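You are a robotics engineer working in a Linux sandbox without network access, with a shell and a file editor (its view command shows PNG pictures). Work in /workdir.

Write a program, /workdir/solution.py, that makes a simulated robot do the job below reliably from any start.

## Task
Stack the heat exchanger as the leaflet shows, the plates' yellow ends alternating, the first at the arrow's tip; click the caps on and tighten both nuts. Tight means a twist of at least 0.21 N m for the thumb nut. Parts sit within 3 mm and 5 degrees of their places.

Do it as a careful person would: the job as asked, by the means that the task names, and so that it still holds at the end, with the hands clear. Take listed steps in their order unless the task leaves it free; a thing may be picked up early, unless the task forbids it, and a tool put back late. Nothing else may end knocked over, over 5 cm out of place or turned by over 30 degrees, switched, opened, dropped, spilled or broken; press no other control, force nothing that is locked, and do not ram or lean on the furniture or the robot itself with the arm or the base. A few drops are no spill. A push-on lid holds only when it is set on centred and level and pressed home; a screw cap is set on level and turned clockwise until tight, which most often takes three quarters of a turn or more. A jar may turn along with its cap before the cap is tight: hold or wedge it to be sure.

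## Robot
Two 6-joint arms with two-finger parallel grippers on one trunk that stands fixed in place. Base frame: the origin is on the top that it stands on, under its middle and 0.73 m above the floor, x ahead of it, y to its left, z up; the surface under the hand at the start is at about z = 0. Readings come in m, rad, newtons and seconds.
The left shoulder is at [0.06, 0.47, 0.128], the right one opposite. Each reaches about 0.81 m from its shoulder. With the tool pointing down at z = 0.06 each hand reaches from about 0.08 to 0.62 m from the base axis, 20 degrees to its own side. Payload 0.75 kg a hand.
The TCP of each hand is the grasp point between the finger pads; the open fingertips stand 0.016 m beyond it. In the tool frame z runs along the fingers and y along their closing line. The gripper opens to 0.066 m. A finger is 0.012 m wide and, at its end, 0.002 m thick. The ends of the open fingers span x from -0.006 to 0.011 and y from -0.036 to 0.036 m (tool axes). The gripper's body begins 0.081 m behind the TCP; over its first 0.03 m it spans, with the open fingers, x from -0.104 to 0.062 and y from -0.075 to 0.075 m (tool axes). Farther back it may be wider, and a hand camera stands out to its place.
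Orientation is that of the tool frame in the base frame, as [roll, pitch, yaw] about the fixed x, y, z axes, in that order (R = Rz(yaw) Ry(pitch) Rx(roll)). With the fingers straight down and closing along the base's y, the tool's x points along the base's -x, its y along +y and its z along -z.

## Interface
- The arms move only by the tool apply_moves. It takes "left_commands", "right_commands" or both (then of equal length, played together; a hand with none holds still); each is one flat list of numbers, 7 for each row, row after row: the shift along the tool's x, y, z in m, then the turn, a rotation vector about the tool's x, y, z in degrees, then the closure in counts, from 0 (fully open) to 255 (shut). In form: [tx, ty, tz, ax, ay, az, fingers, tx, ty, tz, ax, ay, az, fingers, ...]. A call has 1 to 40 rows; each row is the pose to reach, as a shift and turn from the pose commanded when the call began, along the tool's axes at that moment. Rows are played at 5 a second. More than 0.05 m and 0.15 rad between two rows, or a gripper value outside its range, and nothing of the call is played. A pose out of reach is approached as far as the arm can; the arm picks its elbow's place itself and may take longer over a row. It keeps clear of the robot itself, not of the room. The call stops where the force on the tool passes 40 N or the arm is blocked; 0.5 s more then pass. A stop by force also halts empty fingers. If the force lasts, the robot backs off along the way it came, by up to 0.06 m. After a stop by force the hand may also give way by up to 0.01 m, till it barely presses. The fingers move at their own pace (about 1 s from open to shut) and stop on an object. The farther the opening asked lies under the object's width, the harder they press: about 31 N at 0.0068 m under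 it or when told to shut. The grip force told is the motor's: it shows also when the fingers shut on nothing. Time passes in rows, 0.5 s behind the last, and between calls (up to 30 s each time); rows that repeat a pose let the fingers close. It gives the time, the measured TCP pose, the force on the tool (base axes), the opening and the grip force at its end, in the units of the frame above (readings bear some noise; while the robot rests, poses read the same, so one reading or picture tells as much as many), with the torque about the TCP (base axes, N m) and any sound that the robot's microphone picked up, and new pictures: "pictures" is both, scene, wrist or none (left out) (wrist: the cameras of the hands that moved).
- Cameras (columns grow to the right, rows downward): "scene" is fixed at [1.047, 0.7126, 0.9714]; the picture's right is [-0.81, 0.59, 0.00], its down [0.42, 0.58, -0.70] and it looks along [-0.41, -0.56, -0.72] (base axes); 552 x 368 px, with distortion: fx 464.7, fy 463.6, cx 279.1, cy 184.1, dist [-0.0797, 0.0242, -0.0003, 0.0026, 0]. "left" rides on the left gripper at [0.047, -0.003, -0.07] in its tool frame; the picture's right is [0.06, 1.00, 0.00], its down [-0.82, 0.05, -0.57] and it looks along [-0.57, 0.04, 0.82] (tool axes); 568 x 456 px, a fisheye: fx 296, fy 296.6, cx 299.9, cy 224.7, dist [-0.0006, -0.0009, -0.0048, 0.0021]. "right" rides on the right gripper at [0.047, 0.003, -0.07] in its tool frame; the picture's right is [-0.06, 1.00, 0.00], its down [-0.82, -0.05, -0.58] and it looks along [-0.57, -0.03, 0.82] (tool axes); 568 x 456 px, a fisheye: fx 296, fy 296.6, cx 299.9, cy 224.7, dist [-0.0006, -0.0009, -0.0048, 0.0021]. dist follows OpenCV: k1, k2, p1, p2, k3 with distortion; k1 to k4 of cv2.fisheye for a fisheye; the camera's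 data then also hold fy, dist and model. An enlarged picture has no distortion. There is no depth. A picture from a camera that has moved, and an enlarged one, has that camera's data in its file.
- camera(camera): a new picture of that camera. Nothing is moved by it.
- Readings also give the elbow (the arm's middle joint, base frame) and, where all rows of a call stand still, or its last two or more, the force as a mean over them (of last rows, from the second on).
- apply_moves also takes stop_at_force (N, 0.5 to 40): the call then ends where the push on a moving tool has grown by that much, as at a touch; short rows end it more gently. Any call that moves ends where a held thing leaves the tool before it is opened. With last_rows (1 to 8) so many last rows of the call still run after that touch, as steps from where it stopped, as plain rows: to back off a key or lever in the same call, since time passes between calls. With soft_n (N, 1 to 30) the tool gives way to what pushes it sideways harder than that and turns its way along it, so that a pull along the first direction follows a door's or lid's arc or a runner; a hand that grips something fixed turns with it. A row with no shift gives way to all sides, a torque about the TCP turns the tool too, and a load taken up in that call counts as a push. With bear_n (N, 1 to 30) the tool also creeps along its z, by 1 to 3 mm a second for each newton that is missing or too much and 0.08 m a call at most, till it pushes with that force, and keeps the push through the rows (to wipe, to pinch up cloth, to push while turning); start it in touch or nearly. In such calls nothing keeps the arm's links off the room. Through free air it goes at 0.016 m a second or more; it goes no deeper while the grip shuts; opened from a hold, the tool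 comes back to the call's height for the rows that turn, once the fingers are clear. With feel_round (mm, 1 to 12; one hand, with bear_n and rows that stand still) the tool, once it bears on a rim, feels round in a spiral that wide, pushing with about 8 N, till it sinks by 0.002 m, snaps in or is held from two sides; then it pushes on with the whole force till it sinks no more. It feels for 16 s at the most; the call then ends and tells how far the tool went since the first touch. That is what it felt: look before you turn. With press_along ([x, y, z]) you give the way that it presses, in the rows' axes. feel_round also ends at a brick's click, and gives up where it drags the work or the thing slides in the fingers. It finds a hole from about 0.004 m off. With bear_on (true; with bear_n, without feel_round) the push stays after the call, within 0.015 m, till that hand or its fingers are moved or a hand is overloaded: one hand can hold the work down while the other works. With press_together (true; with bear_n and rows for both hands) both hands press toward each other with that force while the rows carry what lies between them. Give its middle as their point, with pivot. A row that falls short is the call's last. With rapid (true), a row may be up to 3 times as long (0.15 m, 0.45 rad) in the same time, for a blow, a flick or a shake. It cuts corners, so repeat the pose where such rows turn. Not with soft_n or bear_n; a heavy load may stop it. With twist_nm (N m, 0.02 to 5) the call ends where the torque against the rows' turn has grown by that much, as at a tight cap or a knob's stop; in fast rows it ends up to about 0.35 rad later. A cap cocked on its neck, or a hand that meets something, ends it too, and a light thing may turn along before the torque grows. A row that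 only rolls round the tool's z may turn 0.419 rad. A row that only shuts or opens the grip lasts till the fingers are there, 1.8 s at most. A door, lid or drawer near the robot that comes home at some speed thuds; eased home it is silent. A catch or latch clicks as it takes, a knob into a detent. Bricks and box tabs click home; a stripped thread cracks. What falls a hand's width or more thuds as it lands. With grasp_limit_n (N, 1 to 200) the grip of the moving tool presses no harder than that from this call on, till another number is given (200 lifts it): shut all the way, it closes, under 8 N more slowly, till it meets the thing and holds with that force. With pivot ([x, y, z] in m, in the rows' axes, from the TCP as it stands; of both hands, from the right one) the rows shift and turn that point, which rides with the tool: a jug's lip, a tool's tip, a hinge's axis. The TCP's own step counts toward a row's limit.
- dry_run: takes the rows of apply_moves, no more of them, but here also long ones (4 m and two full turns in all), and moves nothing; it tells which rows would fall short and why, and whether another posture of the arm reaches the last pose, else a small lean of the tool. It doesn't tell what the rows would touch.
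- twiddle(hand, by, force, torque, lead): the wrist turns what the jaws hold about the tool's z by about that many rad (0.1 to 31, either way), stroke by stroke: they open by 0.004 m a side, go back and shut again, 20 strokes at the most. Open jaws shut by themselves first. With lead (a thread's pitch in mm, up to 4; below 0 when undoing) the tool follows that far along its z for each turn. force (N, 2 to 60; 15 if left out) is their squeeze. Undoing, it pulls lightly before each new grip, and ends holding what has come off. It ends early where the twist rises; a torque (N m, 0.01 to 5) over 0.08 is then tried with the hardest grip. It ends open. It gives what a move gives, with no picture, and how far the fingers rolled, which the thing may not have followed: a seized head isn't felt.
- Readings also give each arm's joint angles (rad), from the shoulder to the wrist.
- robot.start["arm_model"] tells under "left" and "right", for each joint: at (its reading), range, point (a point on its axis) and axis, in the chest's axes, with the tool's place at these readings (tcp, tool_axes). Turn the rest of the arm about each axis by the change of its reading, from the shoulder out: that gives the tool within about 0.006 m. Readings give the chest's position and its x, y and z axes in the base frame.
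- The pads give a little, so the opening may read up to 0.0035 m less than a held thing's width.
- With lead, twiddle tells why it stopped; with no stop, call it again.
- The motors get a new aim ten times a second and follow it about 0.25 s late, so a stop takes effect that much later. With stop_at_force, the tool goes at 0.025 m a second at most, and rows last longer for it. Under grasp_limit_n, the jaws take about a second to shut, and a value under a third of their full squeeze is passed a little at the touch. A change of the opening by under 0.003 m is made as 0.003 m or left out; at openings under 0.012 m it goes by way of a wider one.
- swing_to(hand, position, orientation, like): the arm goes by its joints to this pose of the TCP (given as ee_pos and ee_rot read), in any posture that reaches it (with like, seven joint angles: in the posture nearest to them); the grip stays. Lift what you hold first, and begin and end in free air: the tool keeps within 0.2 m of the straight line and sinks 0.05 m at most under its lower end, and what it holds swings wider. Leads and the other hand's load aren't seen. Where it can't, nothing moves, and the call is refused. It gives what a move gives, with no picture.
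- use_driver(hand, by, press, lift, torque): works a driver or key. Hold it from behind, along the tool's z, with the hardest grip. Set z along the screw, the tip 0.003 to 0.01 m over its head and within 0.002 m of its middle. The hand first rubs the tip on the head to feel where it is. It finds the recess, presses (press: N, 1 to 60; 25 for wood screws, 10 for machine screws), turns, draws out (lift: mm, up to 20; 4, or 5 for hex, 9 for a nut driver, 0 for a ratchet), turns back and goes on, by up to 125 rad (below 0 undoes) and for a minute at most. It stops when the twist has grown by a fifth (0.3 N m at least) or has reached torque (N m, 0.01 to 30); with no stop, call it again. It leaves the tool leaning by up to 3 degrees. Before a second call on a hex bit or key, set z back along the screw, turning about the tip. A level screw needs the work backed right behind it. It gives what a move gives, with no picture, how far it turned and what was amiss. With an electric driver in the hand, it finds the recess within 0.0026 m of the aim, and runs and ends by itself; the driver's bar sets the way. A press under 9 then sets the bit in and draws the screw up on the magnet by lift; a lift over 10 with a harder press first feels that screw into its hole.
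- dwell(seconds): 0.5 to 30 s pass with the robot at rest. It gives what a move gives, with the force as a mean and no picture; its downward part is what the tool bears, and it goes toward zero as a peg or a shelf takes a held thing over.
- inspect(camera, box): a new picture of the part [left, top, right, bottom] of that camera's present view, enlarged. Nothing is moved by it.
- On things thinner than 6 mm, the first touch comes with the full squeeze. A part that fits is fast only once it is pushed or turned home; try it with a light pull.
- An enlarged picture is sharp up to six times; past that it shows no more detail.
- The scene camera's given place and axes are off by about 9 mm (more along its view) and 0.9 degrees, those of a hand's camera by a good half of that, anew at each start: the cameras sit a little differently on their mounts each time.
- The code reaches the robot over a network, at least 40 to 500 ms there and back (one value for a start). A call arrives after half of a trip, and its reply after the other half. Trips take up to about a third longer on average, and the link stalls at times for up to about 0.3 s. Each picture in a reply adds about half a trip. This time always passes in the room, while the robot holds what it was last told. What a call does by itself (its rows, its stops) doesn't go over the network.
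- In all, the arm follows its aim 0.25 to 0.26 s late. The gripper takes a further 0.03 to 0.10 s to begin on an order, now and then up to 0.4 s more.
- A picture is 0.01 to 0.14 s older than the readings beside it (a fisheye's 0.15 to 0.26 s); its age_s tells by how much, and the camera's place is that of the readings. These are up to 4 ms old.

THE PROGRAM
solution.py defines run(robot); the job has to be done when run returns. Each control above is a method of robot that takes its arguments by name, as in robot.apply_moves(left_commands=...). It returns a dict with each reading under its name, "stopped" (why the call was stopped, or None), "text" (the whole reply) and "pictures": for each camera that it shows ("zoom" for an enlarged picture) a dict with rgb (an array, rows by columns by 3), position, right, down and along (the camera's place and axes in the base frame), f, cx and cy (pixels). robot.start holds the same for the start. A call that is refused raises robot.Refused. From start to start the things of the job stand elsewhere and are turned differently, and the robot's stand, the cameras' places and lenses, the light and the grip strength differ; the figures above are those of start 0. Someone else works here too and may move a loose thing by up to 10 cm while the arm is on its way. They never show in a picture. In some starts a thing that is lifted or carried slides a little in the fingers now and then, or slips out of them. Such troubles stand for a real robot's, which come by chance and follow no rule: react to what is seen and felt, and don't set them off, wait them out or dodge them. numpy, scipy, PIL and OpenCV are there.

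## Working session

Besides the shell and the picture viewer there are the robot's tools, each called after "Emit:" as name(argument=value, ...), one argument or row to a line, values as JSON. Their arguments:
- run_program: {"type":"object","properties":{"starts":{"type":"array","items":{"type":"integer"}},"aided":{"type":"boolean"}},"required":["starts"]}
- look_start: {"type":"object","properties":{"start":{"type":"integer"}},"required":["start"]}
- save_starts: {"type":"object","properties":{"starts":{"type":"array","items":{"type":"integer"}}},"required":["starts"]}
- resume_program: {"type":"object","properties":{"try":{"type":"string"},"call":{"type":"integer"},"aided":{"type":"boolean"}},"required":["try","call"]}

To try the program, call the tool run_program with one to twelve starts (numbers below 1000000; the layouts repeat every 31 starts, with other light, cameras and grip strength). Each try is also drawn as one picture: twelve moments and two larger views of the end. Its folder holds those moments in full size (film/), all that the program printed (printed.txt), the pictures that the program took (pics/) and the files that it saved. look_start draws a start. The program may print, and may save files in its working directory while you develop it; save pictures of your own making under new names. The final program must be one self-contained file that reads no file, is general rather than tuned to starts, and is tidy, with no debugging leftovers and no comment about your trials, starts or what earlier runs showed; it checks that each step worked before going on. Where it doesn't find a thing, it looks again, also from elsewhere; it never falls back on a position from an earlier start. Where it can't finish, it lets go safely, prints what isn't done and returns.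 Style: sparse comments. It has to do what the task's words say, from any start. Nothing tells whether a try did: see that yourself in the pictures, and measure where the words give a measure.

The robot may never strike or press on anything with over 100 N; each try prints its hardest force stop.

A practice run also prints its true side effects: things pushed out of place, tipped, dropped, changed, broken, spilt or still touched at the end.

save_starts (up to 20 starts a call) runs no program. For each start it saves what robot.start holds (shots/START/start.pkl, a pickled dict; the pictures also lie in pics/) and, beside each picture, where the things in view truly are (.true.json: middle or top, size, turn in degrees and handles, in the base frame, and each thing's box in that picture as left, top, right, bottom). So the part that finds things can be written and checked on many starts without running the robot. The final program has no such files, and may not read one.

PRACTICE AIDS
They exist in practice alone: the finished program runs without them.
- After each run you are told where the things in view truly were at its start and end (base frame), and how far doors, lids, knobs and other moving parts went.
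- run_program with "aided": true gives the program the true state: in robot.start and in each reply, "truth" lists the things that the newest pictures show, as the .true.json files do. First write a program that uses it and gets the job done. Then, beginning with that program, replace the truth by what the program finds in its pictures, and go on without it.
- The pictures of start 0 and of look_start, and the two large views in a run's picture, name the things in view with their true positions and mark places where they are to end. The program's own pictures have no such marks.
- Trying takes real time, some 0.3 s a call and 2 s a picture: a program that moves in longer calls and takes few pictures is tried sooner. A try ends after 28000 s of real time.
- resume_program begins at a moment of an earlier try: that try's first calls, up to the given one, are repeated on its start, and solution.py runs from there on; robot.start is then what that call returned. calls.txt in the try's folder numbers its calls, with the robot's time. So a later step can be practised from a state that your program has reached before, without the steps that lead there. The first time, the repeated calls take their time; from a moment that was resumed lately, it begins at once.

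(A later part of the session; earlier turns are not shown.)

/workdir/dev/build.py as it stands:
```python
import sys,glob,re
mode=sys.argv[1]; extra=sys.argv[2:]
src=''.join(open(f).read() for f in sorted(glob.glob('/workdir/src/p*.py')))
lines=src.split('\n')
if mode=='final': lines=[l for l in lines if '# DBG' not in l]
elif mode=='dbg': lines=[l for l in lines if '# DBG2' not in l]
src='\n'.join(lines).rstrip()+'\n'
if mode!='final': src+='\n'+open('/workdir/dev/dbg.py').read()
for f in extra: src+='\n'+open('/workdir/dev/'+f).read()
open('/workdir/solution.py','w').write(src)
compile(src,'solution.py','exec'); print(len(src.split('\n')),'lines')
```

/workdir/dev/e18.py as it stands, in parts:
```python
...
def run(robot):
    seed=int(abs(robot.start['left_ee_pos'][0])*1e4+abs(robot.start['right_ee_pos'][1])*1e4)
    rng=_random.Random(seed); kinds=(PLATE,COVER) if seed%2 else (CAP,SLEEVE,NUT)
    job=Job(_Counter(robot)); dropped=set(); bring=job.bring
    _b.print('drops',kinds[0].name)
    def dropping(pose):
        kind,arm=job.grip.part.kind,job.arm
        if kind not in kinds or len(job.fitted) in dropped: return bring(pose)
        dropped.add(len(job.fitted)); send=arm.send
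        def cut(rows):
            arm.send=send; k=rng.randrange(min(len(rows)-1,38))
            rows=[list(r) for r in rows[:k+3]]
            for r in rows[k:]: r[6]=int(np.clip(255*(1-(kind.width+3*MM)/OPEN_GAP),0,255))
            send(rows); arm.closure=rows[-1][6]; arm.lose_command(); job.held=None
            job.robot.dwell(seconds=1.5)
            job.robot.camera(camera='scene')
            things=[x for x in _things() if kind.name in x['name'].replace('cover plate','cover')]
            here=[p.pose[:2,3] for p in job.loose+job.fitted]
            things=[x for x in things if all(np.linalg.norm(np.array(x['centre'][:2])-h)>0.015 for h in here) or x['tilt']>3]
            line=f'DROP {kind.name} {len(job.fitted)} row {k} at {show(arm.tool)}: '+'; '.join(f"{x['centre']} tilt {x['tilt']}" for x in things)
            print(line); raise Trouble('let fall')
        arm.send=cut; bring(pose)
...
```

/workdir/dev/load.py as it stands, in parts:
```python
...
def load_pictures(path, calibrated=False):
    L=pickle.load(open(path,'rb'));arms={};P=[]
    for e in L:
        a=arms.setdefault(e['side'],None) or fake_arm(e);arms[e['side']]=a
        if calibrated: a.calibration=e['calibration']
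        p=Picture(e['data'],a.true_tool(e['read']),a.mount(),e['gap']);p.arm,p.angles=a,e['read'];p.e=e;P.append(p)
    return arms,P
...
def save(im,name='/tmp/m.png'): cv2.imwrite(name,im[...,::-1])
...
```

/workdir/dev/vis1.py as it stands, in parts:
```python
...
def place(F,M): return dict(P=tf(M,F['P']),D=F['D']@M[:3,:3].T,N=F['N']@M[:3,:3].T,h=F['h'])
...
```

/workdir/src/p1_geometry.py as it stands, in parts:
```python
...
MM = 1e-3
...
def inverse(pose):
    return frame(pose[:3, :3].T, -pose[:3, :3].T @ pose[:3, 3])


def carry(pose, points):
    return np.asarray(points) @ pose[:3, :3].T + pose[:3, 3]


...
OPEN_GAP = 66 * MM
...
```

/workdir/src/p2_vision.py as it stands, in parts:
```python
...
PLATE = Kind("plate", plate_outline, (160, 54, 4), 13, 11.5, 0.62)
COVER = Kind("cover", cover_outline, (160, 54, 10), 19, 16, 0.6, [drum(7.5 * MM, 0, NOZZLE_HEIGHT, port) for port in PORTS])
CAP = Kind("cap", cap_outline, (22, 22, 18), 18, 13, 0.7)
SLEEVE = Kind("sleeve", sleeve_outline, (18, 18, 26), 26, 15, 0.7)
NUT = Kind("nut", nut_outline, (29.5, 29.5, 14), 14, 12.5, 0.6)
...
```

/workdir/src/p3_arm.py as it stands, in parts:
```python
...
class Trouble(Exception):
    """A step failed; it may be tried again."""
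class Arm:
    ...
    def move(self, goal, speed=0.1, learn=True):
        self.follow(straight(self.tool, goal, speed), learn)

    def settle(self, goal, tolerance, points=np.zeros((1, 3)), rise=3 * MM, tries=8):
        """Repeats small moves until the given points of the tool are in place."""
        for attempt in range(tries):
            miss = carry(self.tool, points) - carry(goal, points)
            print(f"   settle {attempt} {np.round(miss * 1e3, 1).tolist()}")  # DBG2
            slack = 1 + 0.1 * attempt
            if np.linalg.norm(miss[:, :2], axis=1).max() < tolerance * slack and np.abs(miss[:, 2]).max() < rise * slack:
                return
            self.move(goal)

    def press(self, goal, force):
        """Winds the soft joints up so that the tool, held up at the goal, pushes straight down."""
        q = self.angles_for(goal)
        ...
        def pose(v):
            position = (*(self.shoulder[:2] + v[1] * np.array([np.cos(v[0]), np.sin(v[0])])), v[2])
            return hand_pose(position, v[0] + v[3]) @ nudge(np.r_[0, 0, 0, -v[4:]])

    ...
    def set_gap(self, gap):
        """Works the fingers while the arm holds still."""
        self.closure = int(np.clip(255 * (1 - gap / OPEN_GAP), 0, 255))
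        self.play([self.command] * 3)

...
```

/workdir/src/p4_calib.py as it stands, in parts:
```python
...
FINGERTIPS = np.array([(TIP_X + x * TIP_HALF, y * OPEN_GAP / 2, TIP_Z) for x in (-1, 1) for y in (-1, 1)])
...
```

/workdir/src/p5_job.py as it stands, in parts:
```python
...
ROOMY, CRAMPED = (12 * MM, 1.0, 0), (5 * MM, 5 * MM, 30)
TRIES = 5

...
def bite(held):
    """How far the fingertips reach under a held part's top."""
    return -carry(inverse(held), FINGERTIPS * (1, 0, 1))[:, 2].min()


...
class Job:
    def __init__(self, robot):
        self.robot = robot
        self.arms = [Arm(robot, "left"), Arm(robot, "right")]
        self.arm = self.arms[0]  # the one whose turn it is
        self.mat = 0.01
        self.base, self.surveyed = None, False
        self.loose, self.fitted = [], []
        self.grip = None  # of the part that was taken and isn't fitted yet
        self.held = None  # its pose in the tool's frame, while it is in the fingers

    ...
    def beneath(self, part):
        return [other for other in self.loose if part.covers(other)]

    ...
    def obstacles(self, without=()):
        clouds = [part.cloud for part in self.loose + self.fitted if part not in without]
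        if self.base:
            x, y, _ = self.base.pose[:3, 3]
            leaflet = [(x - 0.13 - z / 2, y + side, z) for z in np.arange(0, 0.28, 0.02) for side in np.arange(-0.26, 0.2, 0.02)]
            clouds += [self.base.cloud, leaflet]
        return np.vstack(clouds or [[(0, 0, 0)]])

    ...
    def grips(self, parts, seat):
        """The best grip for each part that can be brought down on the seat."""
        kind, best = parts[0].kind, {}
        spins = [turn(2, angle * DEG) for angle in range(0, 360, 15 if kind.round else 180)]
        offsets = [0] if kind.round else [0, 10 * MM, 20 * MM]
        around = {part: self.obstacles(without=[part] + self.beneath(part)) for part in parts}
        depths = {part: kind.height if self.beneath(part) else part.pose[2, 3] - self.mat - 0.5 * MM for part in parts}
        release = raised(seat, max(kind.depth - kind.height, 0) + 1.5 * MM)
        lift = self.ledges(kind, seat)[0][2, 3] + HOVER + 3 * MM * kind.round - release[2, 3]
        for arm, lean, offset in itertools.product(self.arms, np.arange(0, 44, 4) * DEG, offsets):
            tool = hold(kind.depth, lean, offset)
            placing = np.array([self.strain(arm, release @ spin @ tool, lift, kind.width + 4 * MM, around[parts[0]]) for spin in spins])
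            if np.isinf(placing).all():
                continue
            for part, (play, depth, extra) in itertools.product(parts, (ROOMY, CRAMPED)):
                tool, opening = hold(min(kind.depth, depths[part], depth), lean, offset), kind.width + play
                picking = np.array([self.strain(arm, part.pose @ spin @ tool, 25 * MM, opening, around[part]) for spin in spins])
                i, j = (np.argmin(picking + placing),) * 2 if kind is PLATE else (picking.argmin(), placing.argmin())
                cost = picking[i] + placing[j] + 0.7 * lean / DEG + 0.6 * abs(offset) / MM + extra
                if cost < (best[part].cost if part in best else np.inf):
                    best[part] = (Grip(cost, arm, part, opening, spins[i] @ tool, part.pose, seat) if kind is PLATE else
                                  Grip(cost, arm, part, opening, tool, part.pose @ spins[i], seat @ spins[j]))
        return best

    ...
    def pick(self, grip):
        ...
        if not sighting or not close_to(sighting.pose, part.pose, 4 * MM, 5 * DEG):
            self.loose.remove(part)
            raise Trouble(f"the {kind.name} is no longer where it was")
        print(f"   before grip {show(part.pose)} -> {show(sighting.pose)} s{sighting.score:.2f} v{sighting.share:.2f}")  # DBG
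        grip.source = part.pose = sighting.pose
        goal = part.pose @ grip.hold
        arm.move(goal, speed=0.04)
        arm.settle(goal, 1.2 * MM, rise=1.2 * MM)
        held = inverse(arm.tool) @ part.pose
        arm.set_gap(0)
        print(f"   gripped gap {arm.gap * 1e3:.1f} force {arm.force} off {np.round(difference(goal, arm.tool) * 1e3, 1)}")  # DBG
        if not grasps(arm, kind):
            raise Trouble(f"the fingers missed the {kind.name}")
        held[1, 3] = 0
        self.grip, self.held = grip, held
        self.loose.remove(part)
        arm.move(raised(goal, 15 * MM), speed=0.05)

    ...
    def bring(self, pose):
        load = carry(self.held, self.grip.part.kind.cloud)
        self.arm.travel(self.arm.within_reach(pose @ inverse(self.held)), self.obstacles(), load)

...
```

View /workdir/runs/039_start134/film.png

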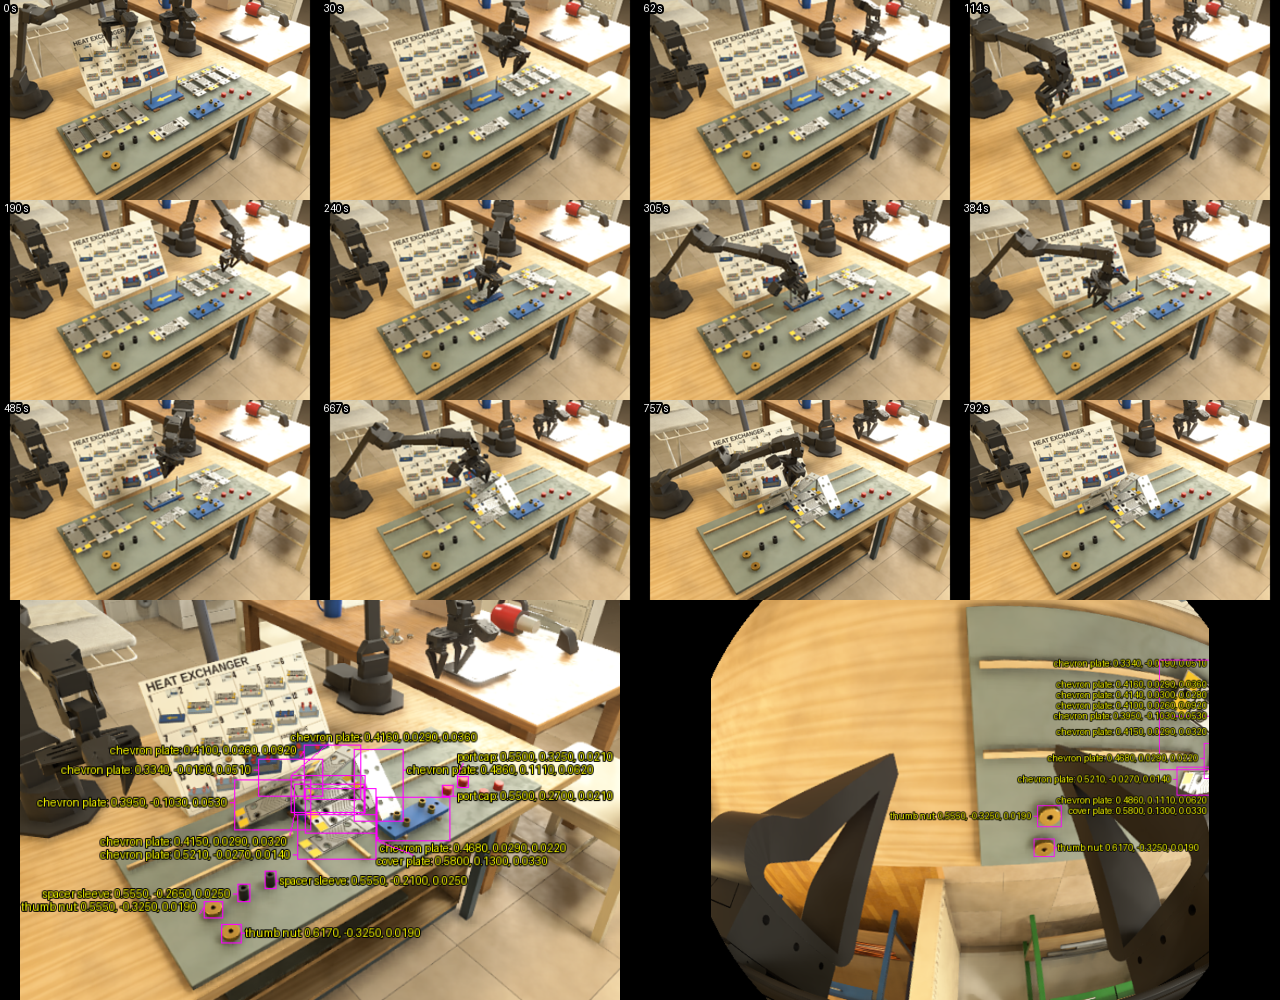

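```bash
cd /workdir; grep -v -E "settle|reply: stops so far: [0-9]+$" runs/039_start134/out.txt | cut -c1-200 | head -30; echo; grep -v -E "reply: stops so far: [0-9]+$" runs/040_start133/out.txt | cut -c1-200 | head -70; python3 - <<'E'
import sys
sys.path.insert(0,'dev')
from load import *
arms,P=load_pictures(f'runs/039_start134/log.pkl',True)
arms,Q=load_pictures(f'runs/040_start133/log.pkl',True)
ims=[cv2.resize(p.rgb,(568,456)) for p in (P[0],P[1],P[3],Q[1],Q[3],Q[4],Q[6],Q[8],Q[10])]
save(np.vstack([np.hstack(ims[:3]),np.hstack(ims[3:6]),np.hstack(ims[6:])]))
E
```

```text
## state 294_cleared t=639.5
plate 7: right cost 84 [409.9 -300.6 24.0 y179.4 t0.0] lean 20 open 59 t=639.5
   refresh plate [409.9 -300.6 24.0 y179.4 t0.0] -> [409.2 -300.9 23.9 y179.3 t0.4] s0.99 v1.00
   refresh sleeve [550.8 -271.1 36.9 y-0.0 t0.0] -> [551.5 -271.2 35.8 y-0.0 t0.2] s1.00 v1.00
   refresh nut [547.5 -332.1 26.0 y0.0 t0.2] -> [547.1 -331.3 26.2 y-0.0 t0.4] s0.86 v1.00
   before grip [409.2 -300.9 23.9 y179.3 t0.4] -> [409.0 -300.8 23.7 y179.4 t0.3] s0.99 v1.00
   gripped gap 53.1 force [2.91 0.3  8.45] off [ 0.2 -0.5  0.2 -0.7 -1.2 -4.8]
   in hand [ 0.3  0.   0.8 -1.5 -3.6 -2.3] s1.00 v0.98 bite 5.1 gap 53.1 force [1.93 2.58 1.72]
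   hover [[-0.1, -0.6, 6.4], [-0.1, -0.6, 7.0]]
   in hand [  -0.8   -0.1    2.3   -1.2 -216.6   -5.5] s0.96 v0.94 bite 4.3 gap 53.1 force [4.89 4.6  2.21]
   entered [[0.7, -2.1, 6.8], [-0.3, 1.1, -22.9]]
   in hand [   1.5    1.2    4.4  -64.4 -421.4   69.2] s0.95 v0.93 bite 4.1 gap 53.8 force [ 1.32  1.9  -1.97]
   reply: stopped in row 5 (right hand): the held thing left the tool; the commanded pose is now the measured one
TROUBLE call 315 t=683 pic 6 step 7 right at [386.8 -22.7 131.4 y88.4 t175.3]: the right arm was stopped in row 5 (right hand): the held thing left the tool; the commanded pose is now the m
   new plate [519.3 -33.0 14.3 y-87.3 t0.3] s0.82
## state 320_cleared t=688.4
plate 7: right cost 49 [412.5 -237.8 24.5 y-0.3 t0.9] lean 20 open 66 t=688.4
   refresh plate [410.7 -218.3 23.3 y-0.8 t0.7] -> [409.6 -217.5 23.7 y-0.3 t0.9] s0.99 v1.00
TROUBLE call 324 t=706 pic 8 step 7 right at [403.9 -238.0 83.1 y-0.9 t160.3]: the plate is no longer where it was
   refresh plate [409.6 -217.5 23.7 y-0.3 t0.9] -> [409.8 -217.0 24.6 y-0.4 t1.0] s0.98 v1.00
## state 328_cleared t=711.5
plate 7: right cost 49 [409.8 -217.0 24.6 y-0.4 t1.0] lean 20 open 66 t=711.5
   refresh plate [409.8 -217.0 24.6 y-0.4 t1.0] -> [410.0 -217.6 23.6 y-0.3 t0.6] s0.99 v1.00
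   before grip [410.0 -217.6 23.6 y-0.3 t0.6] -> [409.3 -217.9 23.3 y-0.4 t0.7] s0.99 v1.00
   gripped gap 53.1 force [0.09 0.42 6.31] off [-0.4  0.3  1.1 -2.1 -0.   1.1]
   in hand [  0.1   0.1  -0.1  -3.7 -15.9  -3.3] s1.00 v1.00 bite 12.3 gap 53.1 force [5.98 6.88 2.05]
   hover [[0.6, -0.4, 5.2], [0.3, -0.4, 5.7]]
   in hand [  -0.5    0.     0.6  -15.9 -156.3   -3.9] s0.96 v1.00 bite 12.0 gap 53.1 force [5.03 4.4  3.64]
   entered [[1.6, -1.0, 6.0], [1.2, 0.7, -16.3]]
   in hand [   1.4    0.4    1.1  -55.1 -278.1   62. ] s0.91 v0.97 bite 11.5 gap 54.0 force [ 3.23  3.75 -0.46]

   refresh plate [421.7 -125.3 23.4 y0.6 t0.0] -> [421.9 -125.1 23.8 y0.4 t0.3] s0.77 v1.00
   new plate [493.3 -0.7 14.8 y-90.2 t0.5] s0.94
## state 153_cleared t=358.7
plate 2: left cost 101 [493.3 -0.7 14.8 y-90.2 t0.5] lean 24 open 59 t=354.0
   new plate [495.0 68.6 14.7 y-90.2 t0.3] s0.99
TROUBLE call 157 t=380 pic 2 step 2 left at [492.2 31.0 58.3 y-89.6 t156.5]: the plate is no longer where it was
   refresh plate [495.0 68.6 14.7 y-90.2 t0.3] -> [495.1 68.7 14.4 y-90.2 t0.2] s0.99 v1.00
## state 161_cleared t=385.9
plate 2: left cost 72 [495.1 68.7 14.4 y-90.2 t0.2] lean 28 open 66 t=385.9
   refresh plate [495.1 68.7 14.4 y-90.2 t0.2] -> [495.0 68.5 14.7 y-90.1 t0.1] s1.00 v1.00
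   before grip [495.0 68.5 14.7 y-90.1 t0.1] -> [495.2 68.6 14.7 y-90.1 t0.1] s1.00 v0.92
   settle 0 [[0.7, -2.0, 7.8]]
   settle 1 [[1.0, -2.1, 7.7]]
   settle 2 [[1.1, -2.3, 7.8]]
   settle 3 [[1.1, -2.3, 7.8]]
   settle 4 [[1.1, -2.3, 7.8]]
   settle 5 [[1.1, -2.3, 7.8]]
   settle 6 [[1.1, -2.4, 7.8]]
   settle 7 [[1.1, -2.4, 7.7]]
   gripped gap 0.0 force [-4.14  1.01 18.93] off [ 7.   2.8 -1.3 -2.5  9.3 25.3]
TROUBLE call 176 t=415 pic 5 step 2 left at [492.4 94.1 30.2 y-91.7 t151.5]: the fingers missed the plate
   new plate [511.7 66.6 14.6 y-93.3 t0.1] s0.99
## state 180_cleared t=420.1
plate 2: left cost 72 [495.2 68.6 14.7 y-90.1 t0.1] lean 28 open 66 t=420.1
   refresh plate [511.7 66.6 14.6 y-93.3 t0.1] -> [511.9 66.7 14.8 y-93.4 t0.0] s1.00 v0.88
TROUBLE call 183 t=432 pic 7 step 2 left at [494.9 103.4 52.5 y-89.9 t153.7]: the plate is no longer where it was
   refresh plate [511.9 66.7 14.8 y-93.4 t0.0] -> [511.7 66.5 14.5 y-93.4 t0.2] s1.00 v1.00
## state 187_cleared t=437.1
plate 2: left cost 60 [511.7 66.5 14.5 y-93.4 t0.2] lean 16 open 66 t=437.1
TROUBLE call 189 t=448 pic 8 step 2 left at [510.2 75.9 51.0 y-93.3 t165.1]: the left hand didn't get to where it was sent
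   refresh plate [511.7 66.5 14.5 y-93.4 t0.2] -> [511.4 67.1 14.3 y-93.3 t0.1] s0.99 v1.00
## state 194_cleared t=452.5
plate 2: left cost 58 [511.4 67.1 14.3 y-93.3 t0.1] lean 16 open 66 t=452.5
   refresh plate [511.4 67.1 14.3 y-93.3 t0.1] -> [511.4 66.7 14.5 y-93.4 t0.1] s0.99 v1.00
   before grip [511.4 66.7 14.5 y-93.4 t0.1] -> [511.6 66.7 14.5 y-93.4 t0.1] s1.00 v1.00
   settle 0 [[0.4, 0.5, 0.6]]
   gripped gap 53.1 force [-0.31  1.43 15.48] off [ 0.3 -1.1 -0.5  1.5  8.7  0.1]
   in hand [-0.4 -0.4 -0.   4.6  3.3  1.3] s1.00 v0.96 bite 2.7 gap 53.1 force [ 5.03 -5.34  0.65]
   settle 0 [[-0.4, 0.1, -5.4], [-0.8, 0.1, -4.7]]
   settle 1 [[-1.4, -0.3, -0.5], [-0.3, -0.3, -0.1]]
   settle 2 [[-1.2, -0.2, -0.3], [-1.0, -0.2, -0.7]]
   settle 3 [[2.3, 0.9, -1.5], [1.7, 0.9, -1.0]]
   settle 4 [[-2.4, -0.7, 1.2], [-1.3, -0.6, 1.0]]
   settle 5 [[1.2, 1.5, -3.3], [0.3, 1.5, -2.1]]
   settle 6 [[-1.1, -0.8, 1.0], [-0.1, -0.8, 0.5]]
   settle 7 [[0.6, 0.3, -11.4], [0.6, 0.3, -9.1]]
   hover [[-1.2, 1.0, 4.0], [-1.3, 1.0, 4.5]]
   in hand [ -0.   -0.    0.2   0.9 -19.6  -1.1] s1.00 v0.96 bite 2.9 gap 53.1 force [-0.1  -0.04  3.63]
   entered [[-1.5, 0.9, -20.1], [-0.8, 0.9, -19.8]]
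   settle 0 [[0.5, -0.2, -2.7], [0.1, -0.2, -1.7]]
   hover [[0.5, -0.2, 4.3], [0.1, -0.2, 5.3]]
   in hand [ -0.    0.    0.1  -1.6 -27.2   0.1] s1.00 v0.96 bite 2.8 gap 53.1 force [ 1.08 -2.34  1.71]
   entered [[-1.3, 0.7, -14.2], [-1.2, 0.7, -16.9]]
   in hand [ 0.3 -0.   0.3  7.5 -5.7  4.5] s1.00 v0.95 bite 3.0 gap 53.1 force [ 0.3   0.17 13.49]
   placed [-0.4 -0.7  0.8 -3.   2.2 -2.5] 1.0
## state 223_done t=500.9
plate 3: right cost 50 [421.9 -125.1 23.8 y0.4 t0.3] lean 24 open 66 t=372.1
   refresh plate [421.9 -125.1 23.8 y0.4 t0.3] -> [422.0 -125.6 23.3 y0.4 t0.4] s1.00 v1.00
   before grip [422.0 -125.6 23.3 y0.4 t0.4] -> [422.4 -125.9 23.1 y0.4 t0.2] s1.00 v1.00
   settle 0 [[-0.7, 0.5, 0.3]]
   gripped gap 53.1 force [-0.99 -0.41  3.51] off [-0.7 -0.7 -0.4  3.8 -0.3  2.7]
   in hand [-0.1 -0.2  0.2 -2.8 -4.3 -1. ] s1.00 v0.94 bite 11.3 gap 53.1 force [6.3  6.6  0.26]
   settle 0 [[0.1, -0.4, -4.6], [-0.2, -0.4, -3.7]]
   settle 1 [[-0.4, -0.4, -4.1], [0.1, -0.4, -3.4]]
   settle 2 [[0.2, -0.1, -1.5], [0.5, -0.1, -0.8]]
   hover [[0.2, -0.1, 5.5], [0.5, -0.1, 6.2]]
   in hand [ 0.  -0.  -0.   0.1  0.3  0. ] s1.00 v0.94 bite 11.3 gap 53.1 force [4.84 4.87 0.27]
   entered [[-0.7, 0.4, -4.2], [0.0, 0.4, -4.2]]
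   settle 0 [[0.2, -0.1, 1.8], [0.3, -0.1, 1.7]]
   hover [[0.2, -0.1, 8.8], [0.3, -0.1, 8.7]]
```

View /tmp/m.png

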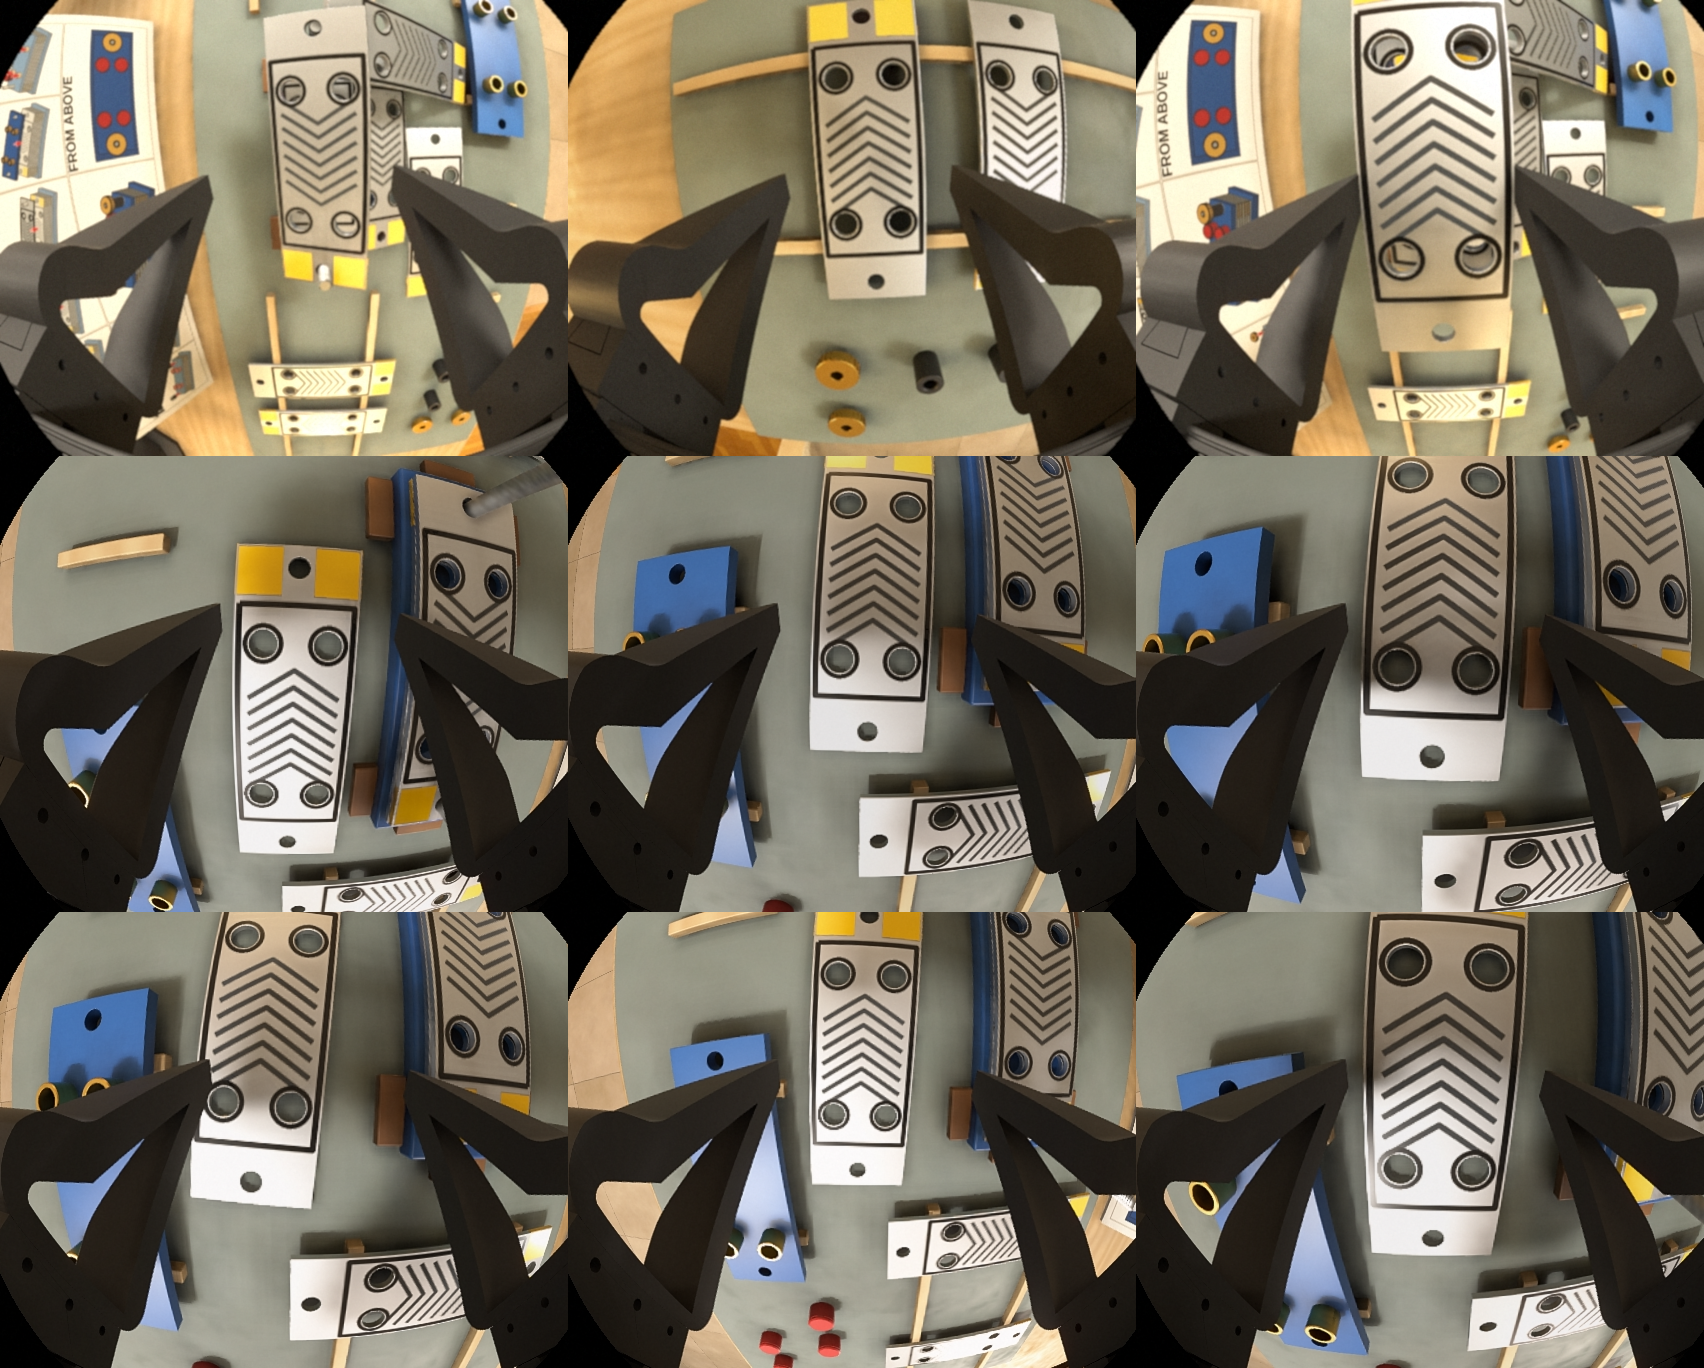

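```bash
cd /workdir; python3 - <<'E'
def sub(path,a,b):
    s=open(path).read(); assert s.count(a)==1,(s.count(a),a); open(path,'w').write(s.replace(a,b))
J='src/p5_job.py';A='src/p3_arm.py'
sub(J,"TRIES = 5","TRIES = 7")
sub(J,"""        self.loose, self.fitted = [], []
""","""        self.loose, self.fitted = [], []
        self.felt = []  # points where the fingertips were held up
""")
sub(J,"clouds = [part.cloud for part in self.loose + self.fitted if part not in without]","clouds = [part.cloud for part in self.loose + self.fitted if part not in without] + self.felt")
sub(J,"depths = {part: kind.height if self.beneath(part) else part.pose[2, 3] - self.mat - 0.5 * MM for part in parts}",
      "depths = {part: max(kind.height, 0 if self.beneath(part) else part.pose[2, 3] - self.mat - 0.5 * MM) for part in parts}")
sub(J,"""        held = inverse(arm.tool) @ part.pose
        arm.set_gap(0)
""","""        held = inverse(arm.tool) @ part.pose
        if bite(held) < MM:
            self.felt.append(carry(arm.tool, FINGERTIPS * (1, arm.gap / OPEN_GAP, 1)))
            raise Trouble(f"the fingers meet something beside the {kind.name}")
        self.loose.remove(part)
        arm.set_gap(0)
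""")
sub(J,"""        self.grip, self.held = grip, held
        self.loose.remove(part)
""","""        self.grip, self.held = grip, held
""")
sub(A,'''        """Repeats small moves until the given points of the tool are in place."""
        for attempt in range(tries):
''','''        """Repeats small moves until the given points of the tool are in place."""
        lag = self.lag.copy()
        for attempt in range(tries):
''')
sub(A,'''                return
            self.move(goal)
''','''                return
            self.move(goal)
        self.lag = lag  # what held the tool back wasn't friction
''')
s=open('dev/e18.py').read()
s=s.replace("kinds=(PLATE,COVER) if seed%2 else (CAP,SLEEVE,NUT)","kinds=(PLATE,COVER)")
s=s.replace("if kind not in kinds or len(job.fitted) in dropped: return bring(pose)\n        dropped.add(len(job.fitted)); send=arm.send","if kind not in kinds or len(job.fitted) in dropped: return bring(pose)\n        dropped.add(len(job.fitted)); send=arm.send\n        if rng.random()<0.4: return bring(pose)")
open('dev/e20.py','w').write(s)
E
grep -c "settle 7" runs/032_*/out.txt | tr '\n' ' '; python3 dev/build.py all e20.py
```

```text
runs/032_start124/out.txt:0 runs/032_start125/out.txt:0 runs/032_start126/out.txt:0 runs/032_start127/out.txt:0 runs/032_start128/out.txt:0 runs/032_start129/out.txt:0 runs/032_start130/out.txt:0 runs/032_start131/out.txt:0 runs/032_start132/out.txt:0 runs/032_start133/out.txt:0 runs/032_start134/out.txt:0 runs/032_start135/out.txt:0 1609 lines
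```

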